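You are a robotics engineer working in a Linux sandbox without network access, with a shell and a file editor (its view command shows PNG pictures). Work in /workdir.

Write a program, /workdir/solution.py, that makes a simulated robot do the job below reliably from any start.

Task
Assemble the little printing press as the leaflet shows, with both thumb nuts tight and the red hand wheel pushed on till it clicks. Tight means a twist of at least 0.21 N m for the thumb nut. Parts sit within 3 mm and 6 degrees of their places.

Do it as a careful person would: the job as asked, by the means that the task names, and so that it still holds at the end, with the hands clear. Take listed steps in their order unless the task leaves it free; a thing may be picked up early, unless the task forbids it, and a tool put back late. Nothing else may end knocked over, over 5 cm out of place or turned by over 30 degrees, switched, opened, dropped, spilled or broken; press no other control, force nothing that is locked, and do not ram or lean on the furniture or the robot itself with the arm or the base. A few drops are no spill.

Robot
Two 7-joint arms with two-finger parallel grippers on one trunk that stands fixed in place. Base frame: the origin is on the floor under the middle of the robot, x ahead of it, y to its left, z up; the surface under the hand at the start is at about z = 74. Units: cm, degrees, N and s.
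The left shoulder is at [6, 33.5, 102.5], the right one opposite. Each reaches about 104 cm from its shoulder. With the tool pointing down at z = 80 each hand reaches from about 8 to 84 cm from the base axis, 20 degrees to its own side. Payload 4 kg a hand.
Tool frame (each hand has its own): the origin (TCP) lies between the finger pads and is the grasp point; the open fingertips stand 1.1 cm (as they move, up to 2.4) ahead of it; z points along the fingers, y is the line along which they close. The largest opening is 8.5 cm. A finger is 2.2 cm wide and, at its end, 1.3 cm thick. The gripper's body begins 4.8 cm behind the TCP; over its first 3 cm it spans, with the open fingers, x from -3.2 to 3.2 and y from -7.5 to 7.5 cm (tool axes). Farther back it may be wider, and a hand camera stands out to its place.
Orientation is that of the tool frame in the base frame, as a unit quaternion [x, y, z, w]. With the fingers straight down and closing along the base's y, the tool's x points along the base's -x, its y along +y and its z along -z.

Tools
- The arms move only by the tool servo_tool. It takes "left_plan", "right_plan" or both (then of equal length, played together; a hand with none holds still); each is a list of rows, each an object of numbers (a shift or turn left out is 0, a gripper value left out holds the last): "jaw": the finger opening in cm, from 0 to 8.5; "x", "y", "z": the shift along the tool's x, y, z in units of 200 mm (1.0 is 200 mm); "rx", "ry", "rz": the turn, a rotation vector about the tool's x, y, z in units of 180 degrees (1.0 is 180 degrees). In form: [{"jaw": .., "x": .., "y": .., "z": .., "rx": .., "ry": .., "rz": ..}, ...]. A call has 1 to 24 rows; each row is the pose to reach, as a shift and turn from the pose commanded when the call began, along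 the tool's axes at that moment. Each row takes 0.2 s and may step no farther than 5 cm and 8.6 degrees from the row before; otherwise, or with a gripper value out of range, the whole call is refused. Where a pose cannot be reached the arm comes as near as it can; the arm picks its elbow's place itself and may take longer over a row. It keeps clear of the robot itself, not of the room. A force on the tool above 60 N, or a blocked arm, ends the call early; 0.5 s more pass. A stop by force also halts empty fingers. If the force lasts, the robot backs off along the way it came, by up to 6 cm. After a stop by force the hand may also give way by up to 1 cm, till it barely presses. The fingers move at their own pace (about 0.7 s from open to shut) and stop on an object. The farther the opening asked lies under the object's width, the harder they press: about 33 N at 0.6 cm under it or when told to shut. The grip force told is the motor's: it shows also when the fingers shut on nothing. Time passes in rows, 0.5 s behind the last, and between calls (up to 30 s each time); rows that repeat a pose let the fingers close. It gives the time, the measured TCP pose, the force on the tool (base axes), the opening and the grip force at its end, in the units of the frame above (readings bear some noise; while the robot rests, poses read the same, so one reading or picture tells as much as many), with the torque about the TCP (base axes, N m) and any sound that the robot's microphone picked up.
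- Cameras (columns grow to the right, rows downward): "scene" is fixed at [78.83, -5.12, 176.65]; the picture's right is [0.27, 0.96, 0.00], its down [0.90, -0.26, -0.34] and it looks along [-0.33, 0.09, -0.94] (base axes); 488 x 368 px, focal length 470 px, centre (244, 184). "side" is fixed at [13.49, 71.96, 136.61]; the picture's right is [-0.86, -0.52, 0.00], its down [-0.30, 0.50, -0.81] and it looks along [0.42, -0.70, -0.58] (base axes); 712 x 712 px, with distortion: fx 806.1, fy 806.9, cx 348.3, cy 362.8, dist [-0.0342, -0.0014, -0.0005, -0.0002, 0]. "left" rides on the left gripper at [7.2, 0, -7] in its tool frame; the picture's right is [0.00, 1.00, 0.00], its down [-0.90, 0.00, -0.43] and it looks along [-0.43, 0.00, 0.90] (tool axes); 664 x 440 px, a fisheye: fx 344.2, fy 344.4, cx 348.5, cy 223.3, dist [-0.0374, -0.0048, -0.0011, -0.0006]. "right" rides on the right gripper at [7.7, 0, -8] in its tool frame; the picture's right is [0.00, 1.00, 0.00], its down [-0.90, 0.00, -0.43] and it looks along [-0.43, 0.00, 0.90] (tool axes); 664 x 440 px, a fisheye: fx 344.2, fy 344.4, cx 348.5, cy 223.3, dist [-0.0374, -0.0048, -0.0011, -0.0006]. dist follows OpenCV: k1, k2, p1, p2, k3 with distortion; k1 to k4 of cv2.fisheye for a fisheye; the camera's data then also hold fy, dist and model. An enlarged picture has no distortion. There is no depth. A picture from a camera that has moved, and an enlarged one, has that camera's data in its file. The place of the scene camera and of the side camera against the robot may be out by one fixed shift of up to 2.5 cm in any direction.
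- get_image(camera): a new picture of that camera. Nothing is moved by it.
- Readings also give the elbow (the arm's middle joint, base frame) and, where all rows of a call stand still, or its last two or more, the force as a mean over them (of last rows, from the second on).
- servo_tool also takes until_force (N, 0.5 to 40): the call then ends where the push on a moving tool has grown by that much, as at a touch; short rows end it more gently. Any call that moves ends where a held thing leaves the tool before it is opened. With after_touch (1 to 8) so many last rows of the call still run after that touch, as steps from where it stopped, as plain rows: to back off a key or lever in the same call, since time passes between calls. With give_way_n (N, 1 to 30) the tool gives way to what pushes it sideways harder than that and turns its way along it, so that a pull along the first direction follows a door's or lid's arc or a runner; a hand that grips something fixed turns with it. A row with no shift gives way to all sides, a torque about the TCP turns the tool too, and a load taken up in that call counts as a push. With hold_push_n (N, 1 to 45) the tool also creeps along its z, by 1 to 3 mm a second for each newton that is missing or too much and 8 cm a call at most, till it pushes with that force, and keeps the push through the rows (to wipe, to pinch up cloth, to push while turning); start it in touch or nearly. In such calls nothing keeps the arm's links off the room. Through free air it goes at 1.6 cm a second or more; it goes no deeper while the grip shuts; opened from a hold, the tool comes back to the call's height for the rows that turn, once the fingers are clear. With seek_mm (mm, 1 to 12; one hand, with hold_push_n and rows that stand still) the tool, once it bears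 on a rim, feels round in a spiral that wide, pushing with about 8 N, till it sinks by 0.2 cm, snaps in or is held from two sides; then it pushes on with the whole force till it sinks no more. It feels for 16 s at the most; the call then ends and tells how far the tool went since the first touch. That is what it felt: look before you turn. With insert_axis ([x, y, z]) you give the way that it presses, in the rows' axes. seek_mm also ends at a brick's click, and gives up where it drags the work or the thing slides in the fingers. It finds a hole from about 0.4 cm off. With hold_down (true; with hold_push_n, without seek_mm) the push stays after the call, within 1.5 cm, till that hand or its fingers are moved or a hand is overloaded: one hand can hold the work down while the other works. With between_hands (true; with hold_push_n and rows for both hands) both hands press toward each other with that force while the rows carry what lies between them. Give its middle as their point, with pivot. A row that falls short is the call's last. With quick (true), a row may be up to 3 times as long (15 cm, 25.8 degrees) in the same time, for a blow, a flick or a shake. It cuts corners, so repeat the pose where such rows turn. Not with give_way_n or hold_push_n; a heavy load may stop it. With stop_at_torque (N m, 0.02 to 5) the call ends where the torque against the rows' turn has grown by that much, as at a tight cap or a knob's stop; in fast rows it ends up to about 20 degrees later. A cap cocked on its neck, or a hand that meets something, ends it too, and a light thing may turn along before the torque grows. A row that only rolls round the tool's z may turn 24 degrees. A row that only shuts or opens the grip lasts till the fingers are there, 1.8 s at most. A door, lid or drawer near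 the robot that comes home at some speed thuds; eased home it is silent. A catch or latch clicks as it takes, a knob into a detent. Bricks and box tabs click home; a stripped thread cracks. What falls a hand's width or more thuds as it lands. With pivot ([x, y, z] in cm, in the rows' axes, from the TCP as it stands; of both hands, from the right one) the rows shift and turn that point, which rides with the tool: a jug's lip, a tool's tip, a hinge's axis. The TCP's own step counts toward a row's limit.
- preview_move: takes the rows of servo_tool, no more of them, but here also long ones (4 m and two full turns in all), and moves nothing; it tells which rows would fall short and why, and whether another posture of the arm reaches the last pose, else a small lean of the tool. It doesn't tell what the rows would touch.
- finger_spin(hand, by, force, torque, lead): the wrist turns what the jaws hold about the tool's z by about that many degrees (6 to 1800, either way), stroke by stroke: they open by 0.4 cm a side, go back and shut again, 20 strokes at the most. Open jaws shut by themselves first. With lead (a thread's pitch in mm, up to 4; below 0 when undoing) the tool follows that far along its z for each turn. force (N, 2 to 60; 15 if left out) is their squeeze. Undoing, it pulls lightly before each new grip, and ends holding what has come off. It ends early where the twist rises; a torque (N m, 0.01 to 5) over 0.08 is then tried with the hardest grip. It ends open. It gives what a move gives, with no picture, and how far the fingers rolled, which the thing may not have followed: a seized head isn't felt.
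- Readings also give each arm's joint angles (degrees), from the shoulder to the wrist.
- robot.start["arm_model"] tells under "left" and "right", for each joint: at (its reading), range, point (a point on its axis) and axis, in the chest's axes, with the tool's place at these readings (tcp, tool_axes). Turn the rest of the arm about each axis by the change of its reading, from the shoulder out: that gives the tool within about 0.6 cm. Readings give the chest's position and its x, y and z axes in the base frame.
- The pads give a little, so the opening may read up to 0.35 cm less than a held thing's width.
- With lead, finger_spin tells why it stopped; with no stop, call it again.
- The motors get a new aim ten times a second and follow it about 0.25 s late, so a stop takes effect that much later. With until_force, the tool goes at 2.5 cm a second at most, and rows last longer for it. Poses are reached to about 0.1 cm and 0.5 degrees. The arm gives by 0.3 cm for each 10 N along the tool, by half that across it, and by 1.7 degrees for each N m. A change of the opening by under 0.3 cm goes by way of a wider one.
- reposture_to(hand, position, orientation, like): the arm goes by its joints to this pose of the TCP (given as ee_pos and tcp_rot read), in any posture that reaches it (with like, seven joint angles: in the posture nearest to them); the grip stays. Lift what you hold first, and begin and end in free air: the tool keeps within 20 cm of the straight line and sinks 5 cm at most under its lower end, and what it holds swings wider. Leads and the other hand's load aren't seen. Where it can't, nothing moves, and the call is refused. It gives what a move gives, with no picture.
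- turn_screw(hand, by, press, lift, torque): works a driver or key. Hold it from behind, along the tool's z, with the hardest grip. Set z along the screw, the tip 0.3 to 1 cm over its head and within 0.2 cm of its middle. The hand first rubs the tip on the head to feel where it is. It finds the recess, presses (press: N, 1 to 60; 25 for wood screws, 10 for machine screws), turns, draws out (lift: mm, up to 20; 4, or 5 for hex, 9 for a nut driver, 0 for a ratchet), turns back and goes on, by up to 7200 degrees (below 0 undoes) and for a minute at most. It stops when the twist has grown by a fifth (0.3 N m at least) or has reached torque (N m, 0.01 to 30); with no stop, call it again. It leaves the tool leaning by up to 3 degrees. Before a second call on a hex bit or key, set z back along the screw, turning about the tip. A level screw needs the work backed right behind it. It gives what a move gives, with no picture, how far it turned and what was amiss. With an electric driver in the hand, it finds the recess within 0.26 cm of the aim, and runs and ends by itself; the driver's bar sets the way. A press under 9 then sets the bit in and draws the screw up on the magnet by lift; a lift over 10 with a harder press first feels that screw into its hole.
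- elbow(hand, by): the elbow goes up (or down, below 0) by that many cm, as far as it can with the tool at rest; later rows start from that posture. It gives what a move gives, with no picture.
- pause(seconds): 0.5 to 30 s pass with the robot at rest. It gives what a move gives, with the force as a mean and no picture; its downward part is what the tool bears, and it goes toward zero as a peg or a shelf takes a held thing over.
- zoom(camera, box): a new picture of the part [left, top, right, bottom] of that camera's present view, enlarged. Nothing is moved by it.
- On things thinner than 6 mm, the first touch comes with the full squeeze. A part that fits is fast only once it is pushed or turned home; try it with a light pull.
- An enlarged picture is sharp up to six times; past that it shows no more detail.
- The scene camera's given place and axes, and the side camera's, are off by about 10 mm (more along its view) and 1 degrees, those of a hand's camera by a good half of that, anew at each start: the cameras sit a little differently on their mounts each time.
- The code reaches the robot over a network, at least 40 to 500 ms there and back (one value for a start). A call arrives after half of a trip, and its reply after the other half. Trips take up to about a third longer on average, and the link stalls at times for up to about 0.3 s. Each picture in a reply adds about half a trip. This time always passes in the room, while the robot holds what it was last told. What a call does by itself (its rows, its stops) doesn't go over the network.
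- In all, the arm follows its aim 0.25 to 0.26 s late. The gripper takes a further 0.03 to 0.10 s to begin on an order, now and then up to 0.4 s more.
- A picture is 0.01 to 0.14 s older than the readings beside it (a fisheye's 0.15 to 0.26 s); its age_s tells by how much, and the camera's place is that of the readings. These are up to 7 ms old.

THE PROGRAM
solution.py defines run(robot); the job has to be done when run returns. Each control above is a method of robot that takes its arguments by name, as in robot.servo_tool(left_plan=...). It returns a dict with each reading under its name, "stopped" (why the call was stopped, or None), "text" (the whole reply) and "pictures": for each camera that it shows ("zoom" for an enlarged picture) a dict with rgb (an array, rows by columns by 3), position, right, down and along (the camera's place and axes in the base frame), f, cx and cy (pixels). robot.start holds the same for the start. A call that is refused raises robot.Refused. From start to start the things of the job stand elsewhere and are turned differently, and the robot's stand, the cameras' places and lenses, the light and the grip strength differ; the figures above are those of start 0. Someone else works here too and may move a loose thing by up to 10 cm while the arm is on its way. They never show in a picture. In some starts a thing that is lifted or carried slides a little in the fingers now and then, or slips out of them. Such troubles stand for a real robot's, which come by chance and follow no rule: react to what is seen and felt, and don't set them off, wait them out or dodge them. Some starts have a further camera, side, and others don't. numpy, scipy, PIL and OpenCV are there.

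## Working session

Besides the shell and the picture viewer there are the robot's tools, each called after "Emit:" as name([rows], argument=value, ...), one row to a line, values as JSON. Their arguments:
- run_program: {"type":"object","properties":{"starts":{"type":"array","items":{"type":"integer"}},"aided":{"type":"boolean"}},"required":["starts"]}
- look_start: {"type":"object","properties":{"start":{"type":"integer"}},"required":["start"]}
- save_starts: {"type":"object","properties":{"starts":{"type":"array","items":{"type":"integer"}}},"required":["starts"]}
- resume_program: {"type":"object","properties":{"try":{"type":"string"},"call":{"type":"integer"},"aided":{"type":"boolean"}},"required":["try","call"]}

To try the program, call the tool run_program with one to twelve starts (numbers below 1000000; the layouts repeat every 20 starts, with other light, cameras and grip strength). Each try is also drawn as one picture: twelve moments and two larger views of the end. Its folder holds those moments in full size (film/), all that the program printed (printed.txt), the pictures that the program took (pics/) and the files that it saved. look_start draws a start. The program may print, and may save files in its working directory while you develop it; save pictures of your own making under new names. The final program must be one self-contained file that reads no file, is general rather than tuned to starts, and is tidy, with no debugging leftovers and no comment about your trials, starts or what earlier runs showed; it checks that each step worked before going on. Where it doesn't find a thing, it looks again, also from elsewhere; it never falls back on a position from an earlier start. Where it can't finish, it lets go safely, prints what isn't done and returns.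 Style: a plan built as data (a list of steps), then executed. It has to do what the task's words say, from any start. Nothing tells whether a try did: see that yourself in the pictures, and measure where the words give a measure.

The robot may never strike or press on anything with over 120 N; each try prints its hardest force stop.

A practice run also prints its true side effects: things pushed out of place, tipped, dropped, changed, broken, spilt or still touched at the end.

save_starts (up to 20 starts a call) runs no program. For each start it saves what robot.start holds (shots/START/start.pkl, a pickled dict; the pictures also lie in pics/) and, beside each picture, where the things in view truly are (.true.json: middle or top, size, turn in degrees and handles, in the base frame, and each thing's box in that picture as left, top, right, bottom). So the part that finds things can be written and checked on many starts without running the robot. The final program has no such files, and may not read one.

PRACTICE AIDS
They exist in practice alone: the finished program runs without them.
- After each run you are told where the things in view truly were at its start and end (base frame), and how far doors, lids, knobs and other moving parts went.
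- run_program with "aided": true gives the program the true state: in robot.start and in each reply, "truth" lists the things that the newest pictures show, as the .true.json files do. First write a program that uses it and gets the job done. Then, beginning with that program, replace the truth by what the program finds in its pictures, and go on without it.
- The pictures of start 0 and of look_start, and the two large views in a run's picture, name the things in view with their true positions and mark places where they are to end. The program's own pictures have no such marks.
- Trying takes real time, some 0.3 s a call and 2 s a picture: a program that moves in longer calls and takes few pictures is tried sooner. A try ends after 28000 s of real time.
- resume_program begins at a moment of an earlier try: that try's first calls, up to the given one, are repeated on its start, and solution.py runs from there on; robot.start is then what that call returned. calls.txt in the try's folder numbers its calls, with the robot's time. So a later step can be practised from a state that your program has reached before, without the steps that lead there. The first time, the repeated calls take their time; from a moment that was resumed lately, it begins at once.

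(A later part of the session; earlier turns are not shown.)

Emit:
run_program(starts=[180,181,182,183,184,185,186,187,188,189,190,191], aided=true)

```text
start 180: the program ran to its end; ended at 812 s after 425 calls; force stops 0; side effects: none; picture: runs/014_start180/film.png
truly, at the start (base frame, cm): steel roller middle [48.2, 17.0, 76.6], turned -90.0 degrees; rubber roller middle [47.0, -17.0, 76.8], turned -90.0 degrees; press bed middle [57.0, 37.6, 75.1], turned 83.0 degrees; fern printing block middle [40.9, 5.7, 75.3], turned 87.0 degrees; brass bearing middle [62.7, -2.6, 75.4], turned -170.0 degrees; brass bearing middle [66.6, -5.7, 75.4], turned 23.0 degrees; top plate middle [63.7, -26.9, 75.1], turned 0.0 degrees; thumb nut middle [71.4, 29.0, 74.9], turned -129.0 degrees; thumb nut middle [45.0, -39.8, 74.9], turned -16.0 degrees; red hand wheel middle [44.6, -25.0, 77.9], turned -90.0 degrees; hand press frame middle [50.2, 0.0, 80.8], turned -90.0 degrees; beige project board middle [54.2, 0.0, 75.4], turned -90.0 degrees
truly, at the end (base frame, cm): steel roller middle [50.1, 0.0, 77.3], turned -90.0 degrees; rubber roller middle [48.9, 0.0, 82.2], turned -90.0 degrees; press bed middle [50.1, -0.1, 79.3], turned -90.0 degrees; fern printing block middle [50.2, -5.8, 80.1], turned -90.0 degrees; brass bearing middle [54.4, 0.0, 83.6], turned -90.0 degrees; brass bearing middle [48.0, -2.4, 80.8], turned -174.0 degrees; top plate middle [63.7, -26.9, 75.1], turned 0.0 degrees; thumb nut middle [71.4, 29.0, 74.9], turned -129.0 degrees; thumb nut middle [45.0, -39.8, 74.9], turned -16.0 degrees; red hand wheel middle [44.6, -25.0, 77.9], turned -90.0 degrees
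slide the near bearing in: injected drop
slide the near bearing in: there is no way to grasp the bearing
slide the near bearing in: there is no way to grasp the bearing
slide the near bearing in: there is no way to grasp the bearing
slide the near bearing in: there is no way to grasp the bearing
slide the near bearing in: there is no way to grasp the bearing
slide the near bearing in: there is no way to grasp the bearing
slide the near bearing in: there is no way to grasp the bearing
slide the near bearing in: there is no way to grasp the bearing
slide the near bearing in: there is no way to grasp the bearing
slide the near bearing in: there is no way to grasp the bearing
slide the near bearing in: there is no way to grasp the bearing
slide the near bearing in: there is no way to grasp the bearing
slide the near bearing in: there is no way to grasp the bearing
slide the near bearing in: there is no way to grasp the bearing
slide the near bearing in: there is no way to grasp the bearing
Giving up: it did not work in several tries
Not done: slide the near bearing in; set the top plate on the studs; screw the far thumb nut tight; screw the near thumb nut tight; push the hand wheel on
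calls 424 real 1590 cpu 323
peak MB 293

start 181: the program ran to its end; ended at 2088 s after 859 calls; force stops 0; side effects: none; picture: runs/014_start181/film.png
truly, at the start (base frame, cm): steel roller middle [38.2, 7.0, 76.6], turned -90.0 degrees; rubber roller middle [37.0, -27.0, 76.8], turned -90.0 degrees; press bed middle [40.7, 30.2, 75.1], turned 98.0 degrees; fern printing block middle [53.1, 8.5, 75.3], turned -7.0 degrees; brass bearing middle [40.7, 12.7, 75.4], turned -61.0 degrees; brass bearing middle [51.4, -12.2, 75.4], turned -42.0 degrees; top plate middle [46.0, -34.6, 75.1], turned 84.0 degrees; thumb nut middle [56.0, 0.6, 75.4], turned -32.0 degrees; thumb nut middle [51.0, -20.5, 75.4], turned -10.0 degrees; red hand wheel middle [34.6, -35.0, 77.9], turned -90.0 degrees; hand press frame middle [40.2, -10.0, 80.8], turned -90.0 degrees; printing press leaflet middle [71.6, -8.0, 87.3], turned -91.0 degrees; beige project board middle [44.2, -10.0, 75.4], turned -90.0 degrees
truly, at the end (base frame, cm): steel roller middle [40.2, -10.0, 77.3], turned -90.0 degrees; rubber roller middle [39.1, -10.0, 82.2], turned -90.0 degrees; press bed middle [40.1, -9.9, 79.3], turned -90.0 degrees; fern printing block middle [40.1, -15.5, 80.1], turned -90.0 degrees; brass bearing middle [36.0, -9.9, 83.6], turned -90.0 degrees; brass bearing middle [44.4, -9.9, 83.6], turned -90.0 degrees; top plate middle [40.1, -9.9, 84.9], turned 90.0 degrees; thumb nut middle [36.0, -12.0, 86.3], turned -13.0 degrees; thumb nut middle [44.4, -8.0, 86.3], turned 12.0 degrees; red hand wheel middle [33.0, -10.0, 82.2], turned -90.0 degrees
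truly, parts that move: door lever turns from 0 (shut) to 40 (open) degrees: -0 at the start, -0 to -0 on the way, -0 at the end
slide the far bearing in: injected drop
slide the far bearing in: the right arm was stopped: stopped in row 3 (right hand): the held thing left the tool; the commanded pose is now the measured one
slide the far bearing in: the bearing cannot be made out in the fingers
slide the far bearing in: the right arm was stopped: stopped in row 1 (right hand): the held thing left the tool; the commanded pose is now the measured one
screw the far thumb nut tight: injected drop
screw the near thumb nut tight: injected drop
The press is assembled.
calls 858 real 3095 cpu 279
peak MB 344

start 182: the program ran to its end; ended at 1570 s after 770 calls; force stops 0; side effects: none; picture: runs/014_start182/film.png
truly, at the start (base frame, cm): steel roller middle [38.2, 17.0, 76.6], turned -90.0 degrees; rubber roller middle [37.0, -17.0, 76.8], turned -90.0 degrees; press bed middle [58.0, 33.1, 75.1], turned -52.0 degrees; fern printing block middle [50.4, 6.7, 75.3], turned -57.0 degrees; brass bearing middle [58.8, 0.6, 75.4], turned -62.0 degrees; brass bearing middle [30.2, -26.0, 75.4], turned 31.0 degrees; top plate middle [53.8, -28.9, 75.1], turned 102.0 degrees; thumb nut middle [36.5, 34.4, 75.4], turned 16.0 degrees; thumb nut middle [43.6, -36.3, 75.4], turned -158.0 degrees; red hand wheel middle [34.6, -25.0, 77.9], turned -90.0 degrees; hand press frame middle [40.2, 0.0, 80.8], turned -90.0 degrees; beige project board middle [44.2, 0.0, 75.4], turned -90.0 degrees; printing press leaflet middle [71.5, -1.2, 87.3], turned -90.0 degrees
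truly, at the end (base frame, cm): steel roller middle [40.2, 0.0, 77.3], turned -90.0 degrees; rubber roller middle [39.1, 0.0, 82.2], turned -90.0 degrees; press bed middle [40.2, 0.1, 79.3], turned -90.0 degrees; fern printing block middle [40.2, -5.5, 80.1], turned -90.0 degrees; brass bearing middle [44.4, 0.0, 83.6], turned -90.0 degrees; brass bearing middle [36.0, 0.0, 83.6], turned 90.0 degrees; top plate middle [40.3, -0.1, 84.9], turned 90.0 degrees; thumb nut middle [36.0, -2.0, 86.3], turned -18.0 degrees; thumb nut middle [44.4, 2.0, 86.3], turned -40.0 degrees; red hand wheel middle [33.0, 0.0, 82.2], turned -90.0 degrees
set the fern block in the bed: the left arm was stopped: stopped in row 5 (left hand): the force on the tool changed by as much as was asked; the commanded pose now lies on the row's line, as far along as the tool got
slide the far bearing in: injected drop
set the top plate on the studs: injected drop
screw the far thumb nut tight: injected drop
push the hand wheel on: injected drop
push the hand wheel on: the right arm was stopped: stopped in row 3 (right hand): the force on the tool changed by as much as was asked; the commanded pose now lies on the row's line, as far along as the tool got
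The press is assembled.
calls 769 real 2569 cpu 182
peak MB 309

start 183: the program ran to its end; ended at 1687 s after 742 calls; force stops 0; side effects: none; picture: runs/014_start183/film.png
truly, at the start (base frame, cm): steel roller middle [43.2, 22.0, 76.6], turned -90.0 degrees; rubber roller middle [42.0, -12.0, 76.8], turned -90.0 degrees; press bed middle [60.2, 29.0, 75.1], turned -90.0 degrees; fern printing block middle [53.0, 31.9, 75.3], turned 150.0 degrees; brass bearing middle [57.4, 8.2, 75.4], turned -163.0 degrees; brass bearing middle [56.1, 3.2, 75.4], turned -117.0 degrees; top plate middle [49.2, -26.2, 75.1], turned 145.0 degrees; thumb nut middle [56.2, 42.3, 75.4], turned -171.0 degrees; thumb nut middle [52.9, -15.0, 75.4], turned -8.0 degrees; red hand wheel middle [39.6, -20.0, 77.9], turned -90.0 degrees; hand press frame middle [45.2, 5.0, 80.8], turned -90.0 degrees; beige project board middle [49.2, 5.0, 75.4], turned -90.0 degrees; printing press leaflet middle [76.2, 5.0, 87.3], turned -90.0 degrees
truly, at the end (base frame, cm): steel roller middle [45.1, 5.0, 77.3], turned -90.0 degrees; rubber roller middle [44.1, 5.0, 82.2], turned -90.0 degrees; press bed middle [45.2, 5.1, 79.3], turned -90.0 degrees; fern printing block middle [45.2, -0.5, 80.1], turned -90.0 degrees; brass bearing middle [41.0, 5.0, 83.6], turned -90.0 degrees; brass bearing middle [49.4, 5.0, 83.6], turned -90.0 degrees; top plate middle [45.2, 5.0, 84.9], turned 90.0 degrees; thumb nut middle [49.4, 7.0, 86.3], turned 175.0 degrees; thumb nut middle [41.0, 3.0, 86.3], turned -42.0 degrees; red hand wheel middle [38.0, 5.0, 82.2], turned -90.0 degrees
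lay the steel roller in the lower slots: the steel roller does not sit in its place
set the fern block in the bed: the left arm was stopped: stopped in row 4 (left hand): the held thing left the tool; the commanded pose is now the measured one
slide the far bearing in: injected drop
slide the far bearing in: the left arm was stopped: stopped in row 5 (left hand): the force on the tool changed by as much as was asked; the commanded pose now lies on the row's line, as far along as the tool got
slide the far bearing in: the left arm was stopped: stopped in row 3 (left hand): the force on the tool changed by as much as was asked; the commanded pose now lies on the row's line, as far along as the tool got
slide the far bearing in: the bearing cannot be seated as it is held
set the top plate on the studs: the right arm was stopped: stopped in row 5 (right hand): the held thing left the tool; the commanded pose is now the measured one
set the top plate on the studs: the top plate has moved
The press is assembled.
calls 741 real 2673 cpu 212
peak MB 329

start 184: the program ran to its end; ended at 1689 s after 745 calls; force stops 0; side effects: none; picture: runs/014_start184/film.png
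truly, at the start (base frame, cm): steel roller middle [38.2, 17.0, 76.6], turned -90.0 degrees; rubber roller middle [37.0, -17.0, 76.8], turned -90.0 degrees; press bed middle [48.5, 35.0, 75.1], turned -104.0 degrees; fern printing block middle [56.0, 13.0, 75.3], turned -179.0 degrees; brass bearing middle [30.5, 4.9, 75.4], turned -147.0 degrees; brass bearing middle [38.1, -34.6, 75.4], turned -171.0 degrees; top plate middle [48.5, -37.8, 75.1], turned -171.0 degrees; thumb nut middle [64.1, 28.9, 74.8], turned -108.0 degrees; thumb nut middle [48.1, -17.7, 75.4], turned 101.0 degrees; red hand wheel middle [34.6, -24.9, 77.9], turned -90.0 degrees; hand press frame middle [40.2, 0.0, 80.8], turned -90.0 degrees; beige project board middle [44.2, 0.0, 75.4], turned -90.0 degrees; printing press leaflet middle [71.7, -0.1, 87.3], turned -89.0 degrees
truly, at the end (base frame, cm): steel roller middle [40.2, 0.0, 77.3], turned -90.0 degrees; rubber roller middle [39.1, 0.0, 82.2], turned -90.0 degrees; press bed middle [40.2, 0.1, 79.3], turned -90.0 degrees; fern printing block middle [40.2, -5.6, 80.1], turned -90.0 degrees; brass bearing middle [36.1, 0.0, 83.6], turned -90.0 degrees; brass bearing middle [44.5, 0.0, 83.6], turned 90.0 degrees; top plate middle [40.2, 0.0, 84.9], turned -90.0 degrees; thumb nut middle [44.4, 2.0, 86.3], turned 169.0 degrees; thumb nut middle [36.0, -2.0, 86.3], turned 76.0 degrees; red hand wheel middle [33.1, 0.0, 82.2], turned 90.0 degrees
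lay the bed on the steel roller: the press bed caught on its way in
lay the bed on the steel roller: the press bed cannot be seated as it is held
slide the far bearing in: the right arm was stopped: stopped in row 15 (right hand): the held thing left the tool; the commanded pose is now the measured one
slide the near bearing in: the bearing has moved
screw the far thumb nut tight: injected drop
screw the far thumb nut tight: the left arm was stopped: stopped in row 1 (left hand): the held thing left the tool; the commanded pose is now the measured one
push the hand wheel on: injected drop
The press is assembled.
calls 744 real 2650 cpu 200
peak MB 307

start 185: the program ran to its end; ended at 1889 s after 947 calls; force stops 0; side effects: hp wheel on the floor; picture: runs/014_start185/film.png
truly, at the start (base frame, cm): steel roller middle [48.2, 17.0, 76.6], turned -90.0 degrees; rubber roller middle [47.0, -17.0, 76.8], turned -90.0 degrees; press bed middle [67.0, 34.9, 75.1], turned 73.0 degrees; fern printing block middle [40.2, 7.0, 75.3], turned -110.0 degrees; brass bearing middle [41.6, 32.1, 75.4], turned -125.0 degrees; brass bearing middle [48.8, -24.0, 75.4], turned -34.0 degrees; top plate middle [62.1, -6.5, 75.1], turned 9.0 degrees; thumb nut middle [68.0, 18.5, 75.4], turned 121.0 degrees; thumb nut middle [62.6, -31.2, 75.4], turned 124.0 degrees; red hand wheel middle [44.6, -24.9, 77.9], turned -90.0 degrees; hand press frame middle [50.2, 0.0, 80.8], turned -90.0 degrees; beige project board middle [54.2, 0.0, 75.4], turned -90.0 degrees; printing press leaflet middle [81.2, 0.0, 87.3], turned -90.0 degrees
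truly, at the end (base frame, cm): steel roller middle [50.2, -0.1, 77.3], turned -90.0 degrees; rubber roller middle [48.9, 0.0, 82.2], turned -90.0 degrees; press bed middle [50.2, 0.0, 79.3], turned -90.0 degrees; fern printing block middle [50.1, -5.6, 80.1], turned -91.0 degrees; brass bearing middle [46.0, 0.0, 83.6], turned -90.0 degrees; brass bearing middle [54.4, 0.0, 83.6], turned 89.0 degrees; top plate middle [50.1, 0.0, 84.9], turned 90.0 degrees; thumb nut middle [46.0, -2.0, 86.3], turned 110.0 degrees; thumb nut middle [54.4, 2.0, 86.3], turned 110.0 degrees; red hand wheel middle [25.8, -51.1, 1.6], turned 125.0 degrees
lay the rubber roller in the upper slots: injected drop
slide the far bearing in: the right arm was stopped: stopped in row 2 (right hand): the held thing left the tool; the commanded pose is now the measured one
slide the far bearing in: the right arm was stopped: stopped in row 10 (right hand): the held thing left the tool; the commanded pose is now the measured one
set the top plate on the studs: injected drop
set the top plate on the studs: the top plate has moved
screw the far thumb nut tight: injected drop
screw the near thumb nut tight: the left arm was stopped: stopped in row 8 (left hand): the held thing left the tool; the commanded pose is now the measured one
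push the hand wheel on: injected drop
Giving up: the hand wheel is not to be seen
Not done: push the hand wheel on
calls 946 real 2991 cpu 332
peak MB 306

start 186: the program ran to its end; ended at 1622 s after 770 calls; force stops 0; side effects: none; picture: runs/014_start186/film.png
truly, at the start (base frame, cm): steel roller middle [38.2, 17.0, 76.6], turned -90.0 degrees; rubber roller middle [37.0, -17.0, 76.8], turned -90.0 degrees; press bed middle [55.6, 34.9, 75.1], turned 17.0 degrees; fern printing block middle [29.3, 27.8, 75.3], turned 160.0 degrees; brass bearing middle [49.3, 6.7, 75.4], turned -142.0 degrees; brass bearing middle [33.4, -32.8, 75.4], turned -154.0 degrees; top plate middle [55.7, -10.2, 75.1], turned 169.0 degrees; thumb nut middle [34.0, 34.0, 75.4], turned -29.0 degrees; thumb nut middle [46.8, -34.4, 75.4], turned -156.0 degrees; red hand wheel middle [34.6, -25.0, 77.9], turned -90.0 degrees; hand press frame middle [40.2, 0.0, 80.8], turned -90.0 degrees; beige project board middle [44.2, 0.0, 75.4], turned -90.0 degrees; printing press leaflet middle [71.8, -1.6, 87.3], turned -91.0 degrees
truly, at the end (base frame, cm): steel roller middle [40.1, 0.0, 77.3], turned -90.0 degrees; rubber roller middle [39.0, 0.0, 82.2], turned -90.0 degrees; press bed middle [40.2, 0.0, 79.3], turned -90.0 degrees; fern printing block middle [40.2, -5.6, 80.1], turned -91.0 degrees; brass bearing middle [44.4, 0.0, 83.6], turned -90.0 degrees; brass bearing middle [36.0, 0.1, 83.6], turned -90.0 degrees; top plate middle [40.1, 0.0, 84.9], turned 90.0 degrees; thumb nut middle [44.4, 2.0, 86.3], turned -41.0 degrees; thumb nut middle [36.0, -2.0, 86.3], turned 110.0 degrees; red hand wheel middle [33.0, 0.0, 82.2], turned -90.0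 degrees
lay the bed on the steel roller: injected drop
set the fern block in the bed: injected drop
screw the far thumb nut tight: the right arm was stopped: stopped in row 22 (right hand): the held thing left the tool; the commanded pose is now the measured one
screw the near thumb nut tight: injected drop
screw the near thumb nut tight: the left arm was stopped: stopped in row 10 (left hand): the held thing left the tool; the commanded pose is now the measured one
screw the near thumb nut tight: it found no way there; nothing moved
push the hand wheel on: injected drop
The press is assembled.
calls 768 real 2584 cpu 178
peak MB 305

start 187: the program ran to its end; ended at 1586 s after 731 calls; force stops 0; side effects: none; picture: runs/014_start187/film.png
truly, at the start (base frame, cm): steel roller middle [33.2, 12.0, 76.6], turned -90.0 degrees; rubber roller middle [32.0, -22.0, 76.8], turned -90.0 degrees; press bed middle [49.1, 29.2, 75.1], turned 85.0 degrees; fern printing block middle [25.9, 20.4, 75.3], turned -54.0 degrees; brass bearing middle [28.0, 33.1, 75.4], turned 52.0 degrees; brass bearing middle [28.8, -35.7, 75.4], turned -13.0 degrees; top plate middle [48.0, -18.4, 75.1], turned -100.0 degrees; thumb nut middle [52.8, -2.4, 75.4], turned 137.0 degrees; thumb nut middle [41.9, -35.6, 75.4], turned -63.0 degrees; red hand wheel middle [29.6, -30.0, 77.9], turned -90.0 degrees; printing press leaflet middle [66.2, -5.0, 87.3], turned -90.0 degrees; hand press frame middle [35.2, -5.0, 80.8], turned -90.0 degrees; beige project board middle [39.2, -5.0, 75.4], turned -90.0 degrees
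truly, at the end (base frame, cm): steel roller middle [35.2, -5.0, 77.3], turned -90.0 degrees; rubber roller middle [34.0, -5.0, 82.2], turned -90.0 degrees; press bed middle [35.3, -5.2, 79.3], turned -90.0 degrees; fern printing block middle [35.3, -10.8, 80.1], turned -91.0 degrees; brass bearing middle [39.5, -5.0, 83.6], turned -90.0 degrees; brass bearing middle [31.0, -5.0, 83.6], turned -90.0 degrees; top plate middle [35.2, -5.0, 84.9], turned -90.0 degrees; thumb nut middle [31.0, -7.0, 86.3], turned 110.0 degrees; thumb nut middle [39.4, -3.0, 86.3], turned 49.0 degrees; red hand wheel middle [28.0, -5.0, 82.2], turned -90.0 degrees
slide the far bearing in: injected drop
screw the far thumb nut tight: injected drop
The press is assembled.
calls 730 real 2610 cpu 150
peak MB 304

start 188: the program ran to its end; ended at 1918 s after 871 calls; force stops 0; side effects: none; picture: runs/014_start188/film.png
truly, at the start (base frame, cm): steel roller middle [38.2, 22.0, 76.6], turned -90.0 degrees; rubber roller middle [37.0, -12.0, 76.8], turned -90.0 degrees; press bed middle [53.6, 34.4, 75.1], turned -61.0 degrees; fern printing block middle [30.7, 12.7, 75.3], turned 8.0 degrees; brass bearing middle [41.6, 41.9, 75.4], turned -153.0 degrees; brass bearing middle [27.4, -25.0, 75.0], turned -97.0 degrees; top plate middle [53.6, 4.3, 75.1], turned -133.0 degrees; thumb nut middle [27.3, 33.5, 75.1], turned 5.0 degrees; thumb nut middle [29.4, 3.5, 75.4], turned 46.0 degrees; red hand wheel middle [34.6, -20.0, 77.9], turned -90.0 degrees; hand press frame middle [40.2, 5.0, 80.8], turned -90.0 degrees; beige project board middle [44.2, 5.0, 75.4], turned -90.0 degrees; printing press leaflet middle [71.7, 5.3, 87.3], turned -91.0 degrees
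truly, at the end (base frame, cm): steel roller middle [40.2, 5.0, 77.3], turned -90.0 degrees; rubber roller middle [39.1, 5.0, 82.2], turned -90.0 degrees; press bed middle [40.2, 5.0, 79.3], turned -90.0 degrees; fern printing block middle [40.1, -0.6, 80.1], turned -90.0 degrees; brass bearing middle [36.0, 5.0, 83.6], turned -90.0 degrees; brass bearing middle [44.4, 5.0, 83.6], turned -90.0 degrees; top plate middle [40.1, 4.9, 84.9], turned -90.0 degrees; thumb nut middle [36.0, 3.0, 86.3], turned -135.0 degrees; thumb nut middle [44.4, 7.0, 86.3], turned 27.0 degrees; red hand wheel middle [33.0, 5.0, 82.2], turned 90.0 degrees; red t-shirt middle [41.2, -70.0, 74.2]
lay the bed on the steel roller: the press bed cannot be seated as it is held
slide the far bearing in: injected drop
slide the far bearing in: the right arm was stopped: stopped in row 15 (right hand): the held thing left the tool; the commanded pose is now the measured one
set the top plate on the studs: injected drop
screw the far thumb nut tight: injected drop
push the hand wheel on: injected drop
The press is assembled.
calls 870 real 3079 cpu 355
peak MB 344

start 189: the program ran to its end; ended at 2040 s after 981 calls; force stops 0; side effects: none; picture: runs/014_start189/film.png
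truly, at the start (base frame, cm): steel roller middle [43.2, 22.0, 76.6], turned -90.0 degrees; rubber roller middle [42.0, -12.0, 76.8], turned -90.0 degrees; press bed middle [60.2, 29.0, 75.1], turned -90.0 degrees; fern printing block middle [37.2, 33.1, 75.3], turned 83.0 degrees; brass bearing middle [66.2, 31.9, 75.0], turned -62.0 degrees; brass bearing middle [56.5, -3.8, 75.4], turned 119.0 degrees; top plate middle [59.8, -21.1, 75.1], turned 150.0 degrees; thumb nut middle [51.1, 41.5, 75.4], turned -128.0 degrees; thumb nut middle [40.7, -32.8, 75.4], turned -104.0 degrees; red hand wheel middle [39.6, -20.0, 77.9], turned -90.0 degrees; hand press frame middle [45.2, 5.0, 80.8], turned -90.0 degrees; beige project board middle [49.2, 5.0, 75.4], turned -90.0 degrees; printing press leaflet middle [76.2, 5.0, 87.3], turned -90.0 degrees
truly, at the end (base frame, cm): steel roller middle [45.3, 4.9, 77.3], turned -90.0 degrees; rubber roller middle [44.1, 4.9, 82.2], turned -90.0 degrees; press bed middle [45.3, 4.9, 79.3], turned -90.0 degrees; fern printing block middle [45.4, -0.7, 80.1], turned -90.0 degrees; brass bearing middle [41.1, 5.0, 83.6], turned -90.0 degrees; brass bearing middle [49.5, 5.0, 83.6], turned 90.0 degrees; top plate middle [45.2, 5.0, 84.9], turned 90.0 degrees; thumb nut middle [41.0, 3.0, 86.3], turned 168.0 degrees; thumb nut middle [49.4, 6.9, 86.3], turned 43.0 degrees; red hand wheel middle [38.1, 5.0, 82.2], turned -90.0 degrees
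slide the far bearing in: the right arm was stopped: stopped in row 4 (right hand): the held thing left the tool; the commanded pose is now the measured one
slide the far bearing in: the right arm was stopped: stopped in row 1 (right hand): the held thing left the tool; the commanded pose is now the measured one
slide the near bearing in: the fingers did not close on the bearing
slide the near bearing in: injected drop
slide the near bearing in: the bearing cannot be made out in the fingers
screw the far thumb nut tight: injected drop
screw the far thumb nut tight: the right arm was stopped: stopped in row 1 (right hand): the held thing left the tool; the commanded pose is now the measured one
screw the near thumb nut tight: injected drop
push the hand wheel on: injected drop
push the hand wheel on: the hand wheel cannot be made out in the fingers
The press is assembled.
calls 980 real 3171 cpu 315
peak MB 316

start 190: the program ran to its end; ended at 1318 s after 582 calls; force stops 0; side effects: none; picture: runs/014_start190/film.png
truly, at the start (base frame, cm): steel roller middle [43.2, 22.0, 76.6], turned -90.0 degrees; rubber roller middle [42.0, -12.0, 76.8], turned -90.0 degrees; press bed middle [58.1, 26.4, 75.1], turned -57.0 degrees; fern printing block middle [46.0, 41.1, 75.3], turned -11.0 degrees; brass bearing middle [34.6, 16.1, 75.4], turned -44.0 degrees; brass bearing middle [58.5, -6.7, 75.4], turned -179.0 degrees; top plate middle [52.4, -21.3, 75.1], turned 102.0 degrees; thumb nut middle [52.4, 42.2, 75.4], turned 22.0 degrees; thumb nut middle [36.7, -30.1, 75.4], turned -39.0 degrees; red hand wheel middle [39.6, -20.0, 77.9], turned -90.0 degrees; hand press frame middle [45.2, 5.0, 80.8], turned -90.0 degrees; beige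 project board middle [49.2, 5.0, 75.4], turned -90.0 degrees; printing press leaflet middle [76.2, 5.0, 87.3], turned -90.0 degrees
truly, at the end (base frame, cm): steel roller middle [45.3, 5.1, 77.3], turned -90.0 degrees; rubber roller middle [44.1, 5.0, 82.2], turned -90.0 degrees; press bed middle [45.3, 5.1, 79.3], turned -90.0 degrees; fern printing block middle [45.4, -0.5, 80.1], turned -90.0 degrees; brass bearing middle [41.0, 5.1, 83.6], turned -90.0 degrees; brass bearing middle [49.5, 5.1, 83.6], turned -90.0 degrees; top plate middle [45.2, 5.1, 84.9], turned 90.0 degrees; thumb nut middle [41.0, 3.0, 86.3], turned -13.0 degrees; thumb nut middle [49.4, 7.0, 86.3], turned -70.0 degrees; red hand wheel middle [38.1, 5.0, 82.2], turned -90.0 degrees
lay the bed on the steel roller: injected drop
push the hand wheel on: injected drop
The press is assembled.
calls 581 real 2093 cpu 104
peak MB 303

start 191: the program ran to its end; ended at 2121 s after 1032 calls; force stops 0; side effects: none; picture: runs/014_start191/film.png
truly, at the start (base frame, cm): steel roller middle [43.2, 22.0, 76.6], turned -90.0 degrees; rubber roller middle [42.0, -12.0, 76.8], turned -90.0 degrees; press bed middle [60.2, 29.0, 75.1], turned -90.0 degrees; fern printing block middle [49.1, 31.1, 75.3], turned 142.0 degrees; brass bearing middle [51.3, 39.3, 75.4], turned -3.0 degrees; brass bearing middle [52.7, -7.3, 75.4], turned -46.0 degrees; top plate middle [50.4, -21.6, 75.1], turned 147.0 degrees; thumb nut middle [56.8, 15.1, 75.4], turned -89.0 degrees; thumb nut middle [47.7, -34.9, 74.9], turned 99.0 degrees; red hand wheel middle [39.6, -19.9, 77.9], turned -90.0 degrees; hand press frame middle [45.2, 5.0, 80.8], turned -90.0 degrees; beige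 project board middle [49.2, 5.0, 75.4], turned -90.0 degrees; printing press leaflet middle [76.2, 5.0, 87.3], turned -90.0 degrees
truly, at the end (base frame, cm): steel roller middle [45.1, 5.0, 77.3], turned -90.0 degrees; rubber roller middle [44.1, 5.0, 82.2], turned -90.0 degrees; press bed middle [45.1, 5.0, 79.3], turned -90.0 degrees; fern printing block middle [45.1, -0.6, 80.1], turned -91.0 degrees; brass bearing middle [41.0, 5.0, 83.6], turned 90.0 degrees; brass bearing middle [49.4, 5.0, 83.6], turned -90.0 degrees; top plate middle [45.2, 5.0, 84.9], turned 90.0 degrees; thumb nut middle [41.0, 3.0, 86.3], turned -102.0 degrees; thumb nut middle [49.4, 7.0, 86.3], turned 79.0 degrees; red hand wheel middle [38.0, 5.0, 82.2], turned -90.0 degrees
lay the steel roller in the lower slots: injected drop
lay the steel roller in the lower slots: the steel roller cannot be seated as it is held
slide the near bearing in: injected drop
push the hand wheel on: injected drop
push the hand wheel on: the press frame is not to be seen
push the hand wheel on: the press frame is not to be seen
push the hand wheel on: the press frame is not to be seen
push the hand wheel on: the press frame is not to be seen
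push the hand wheel on: the press frame is not to be seen
push the hand wheel on: the press frame is not to be seen
push the hand wheel on: the press frame is not to be seen
push the hand wheel on: the press frame is not to be seen
push the hand wheel on: the press frame is not to be seen
push the hand wheel on: the press frame is not to be seen
push the hand wheel on: the press frame is not to be seen
The press is assembled.
calls 1031 real 3394 cpu 309
peak MB 341
```

```bash
cd /workdir; cat dev/n.sh; grep -h "left the tool" runs/01[1-4]*/printed.txt | cut -d: -f1 | sort | uniq -c; for s in 183 184 188; do echo == $s; awk '/STEP lay the steel/,/STEP set the fern/' runs/014_start$s/notes.txt | grep -v "parked" | cut -c1-190; done
```

```text
#!/bin/bash
# n.sh run start from-pattern [lines] [exclude]
grep '^#' /workdir/runs/$1_start$2/notes.txt | sed -n "/$3/,\$p" | grep -v -E "calibrat|outlook|parked|refit|entry|${5:-zzzz}" | sed -E -e 's/; the commanded pose.*\[\[/ [[/' -e 's/the (left|right) arm was stopped: //' -e 's/ (left|right) \[[-0-9. ]*\]$/ \1/' | cut -c1-170 | head -${4:-30}
      2 lay the bed on the steel roller
      5 screw the far thumb nut tight
      3 screw the near thumb nut tight
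      4 set the fern block in the bed
      4 set the top plate on the studs
      8 slide the far bearing in
      3 slide the near bearing in
== 183
#49 107s STEP lay the steel roller in the lower slots
#59 119s examined steel roller [42.82 22.1 75.95] [43.2 21.96 76.69] 179.89 0.28 0.72 left [40.9 14.5 4.2 129 23.6 24.1 -57.6]
#59 119s grasps 28 [1.52 1.52 2.52 2.52 5.27 6.23 9.02 9.02]
#59 119s grasp left [43.19 21.96 78.26] 179.89 0.28 2.8 4.2 True 1.52
#63 126s again [0 -0.01 -0] 0.69
#66 132s shut [-0.05 -0.08 0.04] 2.76 [-0.7 -0.7 0.2]
#69 136s in hand [0.06 0.01 1.52] moved [0.02 0.01 -0.01] [0.01 -1.54 -0.09] 0.69 2.76
#74 146s in hand [0.05 0.02 1.54] moved [-0.01 0.01 0.02] [-0 1.82 -0.23] 0.87 2.74
#74 146s refit [0 -0.01 0] -0.02 0.8
#81 154s entry [0.02 -0.01 0.03] 0.42 [26 35 -15 93.6 11.2 53 -44.9]
#83 164s fed 4 1.85 [0 -0.03 1.85] [1.5 1.1 -3.6] None
#85 170s fed 8 0.17 [-0.01 -0.01 0.17] [0.5 0.5 -2.9] None
#89 174s confirm steel roller [-0.06 -0.02 0.26] 3.76 0.73
#98 184s frame found [-0.05 -0 -0] -0.22 0.39
#98 184s SETBACK the steel roller does not sit in its place [[40.98 15.94 98.77]]
#107 196s examined steel roller [45.18 4.97 77.52] [45.05 4.97 77.37] -0.18 0.04 0.76 left [36.5 31.7 -9.9 90.4 10.6 55.5 -50.5]
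#109 200s confirm steel roller [-0.02 -0.04 0.24] 0.35 0.73
#109 200s STEP lay the bed on the steel roller
#121 220s examined press bed [59.92 29.3 75.95] [60.16 28.99 75.12] -0.16 0.35 0.74 left [5.3 38.3 3.2 73.5 -2 68.7 -2.1]
#121 220s grasps 24 [2.53 2.53 2.53 2.53 6.03 6.03 7.03 7.03]
#121 220s grasp left [60.18 34.78 77.07] -90.16 0.35 5.6 7 True 2.53
#125 229s again [0 0 -0] 0.7
#128 235s shut [-0.02 -0.01 -0.08] 5.59 [0.2 0.7 -0.3]
#131 238s in hand [-5.81 0.07 2.03] moved [-0.02 0.04 0.01] [-0.74 0.59 -0.05] 0.81 5.59
#136 248s in hand [-5.78 0.04 2.04] moved [0.03 -0.02 0.01] [-0.13 0.37 0.09] 0.85 5.59
#136 248s refit [0.03 -0.06 -0] 0.17 0.69
#141 254s entry [0.06 -0.04 0.08] 0.29 [42.6 36.9 21.1 103.3 -20.1 44.3 -100.3]
#142 257s fed 4 0.25 [-0 -0.05 0.25] [-0.4 -0.7 0.5] None
#143 260s fed 8 0.09 [0.07 0.01 0.09] [-0.5 -0.7 0.4] None
#147 264s confirm press bed [0 0.05 0] 0.62 0.93
#147 264s STEP set the fern block in the bed
== 184
#48 98s STEP lay the steel roller in the lower slots
#58 108s examined steel roller [38.27 16.82 76] [38.16 16.96 76.67] 0.14 0.16 0.71 left [58.2 16 7.1 130.1 27.5 25.8 -75.5]
#58 108s grasps 28 [2.01 2.01 2.51 2.51 6.24 6.26 9.51 9.51]
#58 108s grasp left [38.15 16.96 78.24] 0.14 0.16 2.8 4.2 True 2.01
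#63 120s again [0 0 0.01] 0.67
#66 126s shut [0.01 0.03 -0.06] 2.77 [0.3 -0.1 -0.5]
#69 129s in hand [-0.09 -0.02 1.61] moved [-0.08 -0.02 -0.02] [-0 -0.26 -0.13] 0.77 2.77
#74 139s in hand [-0.09 -0.02 1.59] moved [0 -0 -0.03] [-0 -0.12 0.01] 0.82 2.77
#74 139s refit [-0 0.02 -0] -0.01 0.79
#77 142s entry [-0.02 0 -0.03] 0.17 [10.8 47 -57.6 94.1 43 64 99.7]
#81 157s fed 4 0.06 [-0.02 -0.03 0.06] [0.5 0.6 -1.9] None
#85 161s confirm steel roller [-0 -0.04 0] 0.72 0.79
#85 161s STEP lay the bed on the steel roller
#97 180s examined press bed [48.47 35.12 76] [48.47 34.99 75.16] -14.08 0.14 0.77 left [-1.4 23 3.2 101.4 -1.7 56 5.5]
#97 180s grasps 38 [2.01 2.01 2.01 2.01 5.01 5.01 7.01 7.01]
#97 180s grasp left [47.06 29.36 77.09] -104.08 0.14 5.6 7 True 2.01
#104 192s again [-0 0 0] 0.93
#107 198s shut [-0.04 0.06 -0.02] 5.6 [-0.6 -0.7 0.1]
#110 201s in hand [5.89 -0.03 1.92] moved [0.04 -0.03 -0.01] [-0.29 -0.18 -0.19] 0.93 5.6
#115 213s in hand [6.27 -0.24 1.93] moved [0.38 -0.2 0.01] [-0.16 -4.25 -0.45] 0.59 5.6
#115 213s refit [-0.04 0 0] -0.05 0.84
#123 223s entry [-0.02 0.08 -0.11] 0.35 [61.7 45.8 19.7 85 -13.4 55 -128.7]
#124 224s fed 4 0.53 [-0.01 0.07 0.53] [-0.7 1 0] None
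#125 226s fed 8 0.53 [-0 0.07 0.53] [-1.2 0.5 0.4] None
#126 244s t: 243.7
left_ee_pos: [40.09, -6.39, 81.39]
left_tcp_rot: [0.704, 0.709, 0.03, -0.02]
left_ft_force: [5.6, -4.2, 6.0]
left_mean force: [-0.56, 0.84, 6.66]
left_torque: [0.01, 0.07, -0.65]
left_finger_gap: 5.6
left_grip_force: 39.6
left_joint angles: [62.8, 45.4, 20.5, 86.2, -13.9, 53.7, -129.6]
left_elbow: [20.15, 6.4, 131.64]
right_ee_pos: [34.0, -47.99, 112.0]
right_tcp_rot: [1.0, 0.0, -0.001, 0.0]
right_ft_force: [-0.4, 1.1, -0.3]
right_mean force: [0.03, 0.01, -0.05]
right_torque: [0.0, 0.03, 0.02]
right_finger_gap: 8.52
right_grip_force: 0.1
right_joint angles: [-29.6, 0.6, -1.3, 92.4, 0.1, 87.1, 28.3]
right_elbow: [6.08, -33.77, 144.76]
left joints allow a turn about the tool's z of: [360.0, -80.0]
the left tool went since the first touch: [-0.23, -0.07, 0.01]
chest position: [-0.02, -0.01, 102.48]
chest axes: [[1.0, 0.0, -0.0001], [0.0, 1.0, 0.0001], [0.0001, -0.0001, 1.0]]
#126 244s fed 0 0.53 [-0 -0 0.53] [5.6 -4.2 6] None
#127 246s fed 8 0.5 [0.03 0.03 0.5] [0.8 0.2 1.4] None
#128 254s t: 254.4
left_ee_pos: [40.34, -6.14, 81.4]
left_tcp_rot: [0.703, 0.71, 0.023, -0.027]
left_ft_force: [-0.6, 0.3, 0.4]
left_mean force: [0.79, -0.16, 6.97]
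left_torque: [-0.06, -0.01, 0.0]
left_finger_gap: 5.6
left_grip_force: 39.5
left_joint angles: [61.7, 45.7, 20.3, 85.5, -14.6, 54.8, -128.6]
left_elbow: [20.52, 6.66, 131.69]
right_ee_pos: [34.0, -47.98, 112.0]
right_tcp_rot: [1.0, 0.0, -0.001, 0.0]
right_ft_force: [0.5, 0.2, -0.5]
right_mean force: [-0.13, 0.03, 0.08]
right_torque: [-0.01, -0.01, 0.02]
right_finger_gap: 8.52
right_grip_force: 0.0
right_joint angles: [-29.6, 0.6, -1.3, 92.3, 0.1, 87.1, 28.3]
right_elbow: [6.08, -33.77, 144.76]
left joints allow a turn about the tool's z of: [360.0, -80.0]
the left tool went since the first touch: [0.21, 0.22, 0.03]
chest position: [-0.02, 0.0, 102.48]
chest axes: [[1.0, 0.0, 0.0], [0.0, 1.0, 0.0], [0.0, 0.0, 1.0]]
stopped in row 3 (left hand): it sank and bears again, or is held from two sides; the commanded pose is now the measured one
#128 254s fed 0 0.54 [-0 -0 0.54] [-0.6 0.3 0.4] None
#129 256s SETBACK the press bed caught on its way in [[40.45 -6.12 82.28]]
#130 257s SETBACK the press bed cannot be seated as it is held [[40.35 -6.15 82.23]]
#136 275s laid [48.27 30.06 75.83] 0.17 [0.01 0.04 0.55] 4.38
#147 285s examined press bed [48.27 30.06 75.83] [48.56 29.68 75.17] -0.7 0.22 0.83 left [22.2 23.9 25.6 103 -13 56.1 -80.8]
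#147 285s grasps 24 [1.02 1.02 2.02 2.02 5.02 5.02 7.02 7.02]
#147 285s grasp left [48.62 35.48 77.09] -90.7 0.22 5.6 7 True 1.02
#152 292s again [-0 -0 -0] 0.87
#155 298s shut [-0.02 -0 -0.03] 5.59 [0.4 -0.4 -0.1]
#158 301s in hand [-5.84 -0.04 1.95] moved [-0.07 -0.01 -0.01] [-0.56 -0.11 -0.08] 0.89 5.59
#163 310s in hand [-5.83 -0.03 1.94] moved [0.02 0.01 -0.02] [0.68 0.26 -0.02] 0.84 5.59
#163 310s refit [0.06 -0.07 -0] 0.03 0.73
#171 318s entry [0.04 -0.06 -0] 0.17 [51.2 35.1 18.7 106.6 -16.4 41 -113.5]
#172 321s fed 4 -0.05 [-0.01 0.04 -0.05] [-0.3 -0.5 -0.3] None
#176 325s confirm press bed [0.01 0.05 -0.01] 0.36 0.89
#176 325s STEP set the fern block in the bed
== 188
#49 98s STEP lay the steel roller in the lower slots
#59 109s examined steel roller [37.58 22.15 75.95] [38.19 21.94 76.71] -0.1 0.25 0.74 left [41.9 9.4 -2.5 134.1 28.8 26.7 -68.9]
#59 109s grasps 28 [2.02 2.02 3.02 3.02 6.23 6.27 9.98 9.98]
#59 109s grasp left [38.18 21.94 78.28] -0.1 0.25 2.8 4.2 True 2.02
#64 120s again [-0 0.01 0.01] 0.71
#67 126s shut [-0.18 0.01 0.07] 2.73 [0.7 3 0.7]
#70 129s in hand [0.15 0.02 1.49] moved [-0.03 0.02 -0.01] [0 0.37 0.1] 0.83 2.73
#75 136s in hand [0.15 0.02 1.48] moved [0 0 -0.01] [-0 -0.11 0.05] 0.84 2.73
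#75 136s refit [0 0.05 -0] 0.06 0.85
#83 143s entry [-0.04 -0.04 -0.01] 0.52 [2.2 46.8 -63 100.2 46.6 64 99.3]
#87 158s fed 4 0.08 [0 0 0.08] [0.1 1.4 -2.5] None
#91 161s confirm steel roller [-0.02 0.01 0.24] 1.32 0.79
#91 161s STEP lay the bed on the steel roller
#104 180s examined press bed [53.48 34.45 75.95] [53.55 34.37 75.12] 28.73 0.07 0.93 left [-7.4 30.7 -8.1 86.2 4.5 64.1 -1.8]
#104 180s grasps 20 [1.01 1.01 2.51 2.51 5.01 5.01 7.01 7.01]
#104 180s grasp left [50.77 39.45 77.06] -61.27 0.07 5.6 7 True 1.01
#108 189s again [0.01 -0.01 -0] 0.39
#111 194s shut [-0.06 0.08 0.02] 5.62 [0.3 0.3 -0.1]
#114 198s in hand [-5.33 0.09 2.2] moved [0.41 0.06 0.3] [-0.1 -14.61 0.28] 0.54 0
#114 198s SETBACK the press bed cannot be seated as it is held [[50.94 39.38 80.11]]
#119 212s   change [48.08 39.85 75.45] 58
#119 212s   change [52.28 42.25 75.45] 37
#119 212s   change [51.38 32.95 75.45] 13
#119 212s   change [56.18 35.35 75.45] 58
#119 212s   change [53.78 30.85 75.45] 10
#119 212s   change [57.68 27.55 75.45] 75
#127 219s examined press bed [56.18 35.35 75.45] [53.58 34.45 75.11] 28.56 0.36 0.86 left [1.5 34.1 7.6 81 -4.5 65.8 6.9]
#135 227s examined press bed [53.58 34.45 75.11] [53.61 34.48 75.12] 28.58 0.23 0.83 left [26.3 10.3 11 134.2 8 19.1 -22.9]
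#135 227s grasps 20 [1.02 1.02 3.52 3.52 5.02 5.02 7.02 7.02]
#135 227s grasp left [50.83 39.56 77.07] -61.42 0.23 5.6 7 True 1.02
#139 236s again [0.01 -0 0.01] 0.79
#142 241s shut [-0.05 -0.05 -0.02] 5.6 [-0.1 0.7 0]
#145 244s in hand [-5.8 0.03 1.95] moved [-0.06 0.02 -0.02] [0.01 -0.78 0.04] 0.91 5.6
#150 255s in hand [-5.78 0.04 1.93] moved [0.02 0.01 -0.02] [-0.23 0.2 -0.09] 0.95 5.6
#150 255s refit [-0 -0.06 0] 0.03 0.69
#156 260s entry [-0.11 0.02 -0.06] 0.25 [51.3 33.3 25.4 112.5 -21 39 -102.8]
#157 264s fed 4 -0.02 [0.01 -0.08 -0.02] [0.9 1.3 1.3] None
#161 267s confirm press bed [0.01 -0.08 -0.01] 0.36 0.92
#161 267s STEP set the fern block in the bed
```

```bash
cd /workdir; echo == 191; awk '/STEP push/,0' runs/014_start191/notes.txt | grep -v "parked" | cut -c1-190 | head -50; echo == 186;  grep -B8 -A4 "no way there" runs/014_start186/notes.txt | cut -c1-190; echo == 185; awk '/STEP push/,0' runs/014_start185/notes.txt | grep -v "parked" | cut -c1-190 | head -16
```

```text
== 191
#713 1532s STEP push the hand wheel on
#725 1548s examined hand wheel [39.27 -20.16 75.91] [39.62 -19.95 77.88] -0.1 0.4 0.89 right [56.8 12.9 10.7 131.9 24.7 25.4 -67.9]
#725 1548s grasps 193 [0.53 0.53 1.53 1.53 2.53 2.53 3.03 3.03]
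#725 1548s grasp right [38.73 -19.95 79.08] -0.1 0.4 5.8 7.2 True 0.53
#734 1564s again [-0 0 -0.01] 0.81
#737 1569s shut [-0.15 -0.05 -0.19] 5.78 [-0.7 0.4 2.2]
#740 1572s in hand [-0.75 0 1.36] moved [-0 0.01 -0.02] [0 -0.04 -0.34] 0.9 5.78
#746 1579s INJECTED [37.72 -0.48 92.26]
#746 1579s    truth red hand wheel [38.6 0.7 77.3] -86 81
#746 1579s    truth hand press frame [45.2 5 80.8] -90 0
#746 1579s SETBACK injected drop [[37.72 -0.48 92.26]]
#751 1588s   change [37.77 1.14 75.41] 1134
#751 1588s   change [38.97 -19.56 77.31] 852
#751 1588s   change [26.67 -3.06 74.81] 121
#751 1588s   change [22.77 -4.86 74.81] 351
#751 1588s   change [35.07 -20.16 75.41] 17
#751 1588s   change [34.47 -21.96 75.41] 9
#761 1598s examined hand wheel [37.77 1.14 75.41] [38.64 0.74 77.37] -2.11 9.3 0.8 right [55.2 29.8 -24.3 108 40.7 47.2 -104.9]
#761 1598s grasps 0 []
#761 1598s grasps 39 [57.32 60.45 60.52 61.45 61.53 61.53 62.53 62.53]
#761 1598s grasp right [38.28 0.53 78.93] 30 15 5.46 6.86 False 60.45
#768 1613s again [-0 0 -0.03] 0.89
#771 1618s shut [-0.14 -0.08 -0.12] 4.88 [-0.2 -0.5 -0.1]
#774 1621s in hand [0.45 -0.13 1.72] moved [0.3 -0.13 -0.02] [-3.28 2.79 -2.82] 0.38 4.88
#778 1635s laid [55.35 -8.82 77.46] 0.16 [0.17 0.13 -0.05] 27.18
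#790 1651s examined hand wheel [55.35 -8.82 77.46] [56.84 -9.19 76.41] -67.9 43.42 0.91 right [17.6 42.9 -19.2 69.7 14.3 69.4 -96.4]
#790 1651s grasps 204 [3.62 4.12 4.62 4.62 5.37 5.37 5.62 5.62]
#790 1651s grasp right [56.91 -9.34 77.9] 112.1 43.42 5.8 7.2 True 3.62
#795 1663s again [0.01 -0 0.03] 0.86
#798 1668s shut [0.03 -0.01 -0.09] 5.8 [-0.4 0.3 0]
#801 1671s in hand [0.86 0 1.3] moved [-0 0.01 0.01] [0 -0.01 -0.3] 0.89 5.8
#806 1681s in hand [0.82 -0 1.31] moved [-0.04 -0 0.01] [0 0.37 0.13] 0.85 5.8
#806 1681s refit [0 0 0] 0 0
#817 1699s frame found [-0.03 -0.24 -0] 0.54 0.22
#817 1699s SETBACK the press frame is not to be seen [[40.3 -12.14 95.08]]
#825 1718s in hand [0.82 -0 1.32] moved [-0.01 0 0] [-0 -0.18 0.15] 0.73 5.8
#825 1718s refit [0 0 0] 0 0
#836 1737s frame found [-0.08 -0.03 0] 0.51 0.22
#836 1737s SETBACK the press frame is not to be seen [[40.37 -12 95.12]]
#844 1756s in hand [0.81 -0.01 1.32] moved [-0.01 -0 0] [-0 -0.03 0.06] 0.84 5.8
#844 1756s refit [0 0 0] 0 0
#855 1775s frame found [-0.03 -0.01 0] 0.48 0.22
#855 1775s SETBACK the press frame is not to be seen [[40.16 -11.99 95.04]]
#863 1794s in hand [0.82 -0 1.32] moved [0.01 0 -0] [-0 -0.12 -0.04] 0.75 5.8
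#863 1794s refit [0.01 -0 0] 0.09 0.14
#875 1814s frame found [-0.04 -0 0] 0.37 0.24
#875 1814s SETBACK the press frame is not to be seen [[40.16 -12.05 95]]
#883 1834s in hand [0.82 -0 1.32] moved [-0 0 -0] [-0 0.01 0.04] 0.74 5.8
#883 1834s refit [0 0 0] 0 0
#895 1853s frame found [-0.08 0.01 0] 0.34 0.23
== 186
#611 1165s grasps 0 []
#611 1165s grasps 53 [76.02 77.02 80.02 80.52 80.89 81.02 81.4 82.02]
#611 1165s grasp left [35.35 -13.35 77.36] 44.85 30.19 2.9 4.3 False 76.02
#613 1179s parked right [34.01 -47.98 112.01] [11.2 -0.6 39.2 93.4 0.8 87.1 28]
#618 1186s again [-0.01 0.01 -0.02] 0.84
#621 1191s shut [-0.06 -0.11 0.04] 3 [-0.9 0.7 1.4]
#624 1194s in hand [-0.09 0 2.21] moved [-0.03 0 -0] [0.36 -0.1 -0.24] 0.83 3
#628 1208s laid [52.3 -16.06 76.11] 89.95 [0.1 -0.08 0.07] 60.16
#631 1214s SETBACK it found no way there; nothing moved [[52.2 -11.55 111.84]]
#633 1220s parked left [34.03 48 111.96] [-31.6 0.6 -3.1 92.4 -0.1 87 28.5]
#643 1228s examined thumb nut [52.3 -16.06 76.11] [52.72 -16.11 76] 97.15 90.24 0.89 right [40.8 33.2 19 99 -12 45.3 -16.6]
#643 1228s grasps 4 [24.07 24.07 24.57 24.57]
#643 1228s grasp right [52.51 -17.61 78.12] 92.55 30.82 2.9 4.3 True 24.07
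== 185
#698 1435s STEP push the hand wheel on
#711 1454s examined hand wheel [44.05 -24.98 75.99] [44.63 -24.99 77.9] 0.05 0.12 0.9 right [40.3 16.5 8.7 132 22.9 17.8 -53.4]
#711 1454s grasps 184 [0.51 0.51 1.51 1.51 2.51 2.51 3.01 3.01]
#711 1454s grasp right [43.73 -24.99 79.09] 0.05 0.12 5.8 7.2 True 0.51
#717 1468s again [0 0.01 0] 0.61
#720 1474s shut [0.01 -0.11 -0.02] 5.75 [0 0.1 1.3]
#723 1477s in hand [-0.93 0 1.18] moved [-0.02 0.01 -0.03] [-0 0.65 -0.06] 0.87 5.75
#729 1488s INJECTED [43.05 -14.05 92.11]
#729 1488s    truth red hand wheel [29.5 -40.6 2] 16 39
#729 1488s    truth hand press frame [50.2 0 80.8] -90 0
#729 1488s SETBACK injected drop [[43.05 -14.05 92.11]]
#734 1498s   change [47.05 -3.08 88.03] 18
#734 1498s   change [44.05 -23.78 77.39] 1260
#743 1506s examined hand wheel [44.05 -23.78 77.39] [44.8 -25.47 77.35] -0.56 6.86 0.15 right [43.1 15 10 129.6 19.1 22 -50.6]
#752 1523s examined hand wheel [47.05 -3.08 88.03] [49.16 -4.27 83.18] 84.85 80.01 0.15 right [45.2 28.5 1.8 77.5 2.7 70.1 -44.6]
#761 1552s examined hand wheel [47.35 -57.08 75.99] [46.68 -56.45 78.33] 90.03 20.93 0.39 right [-30.7 31.2 10.7 97.6 -11.8 48.6 46.8]
```

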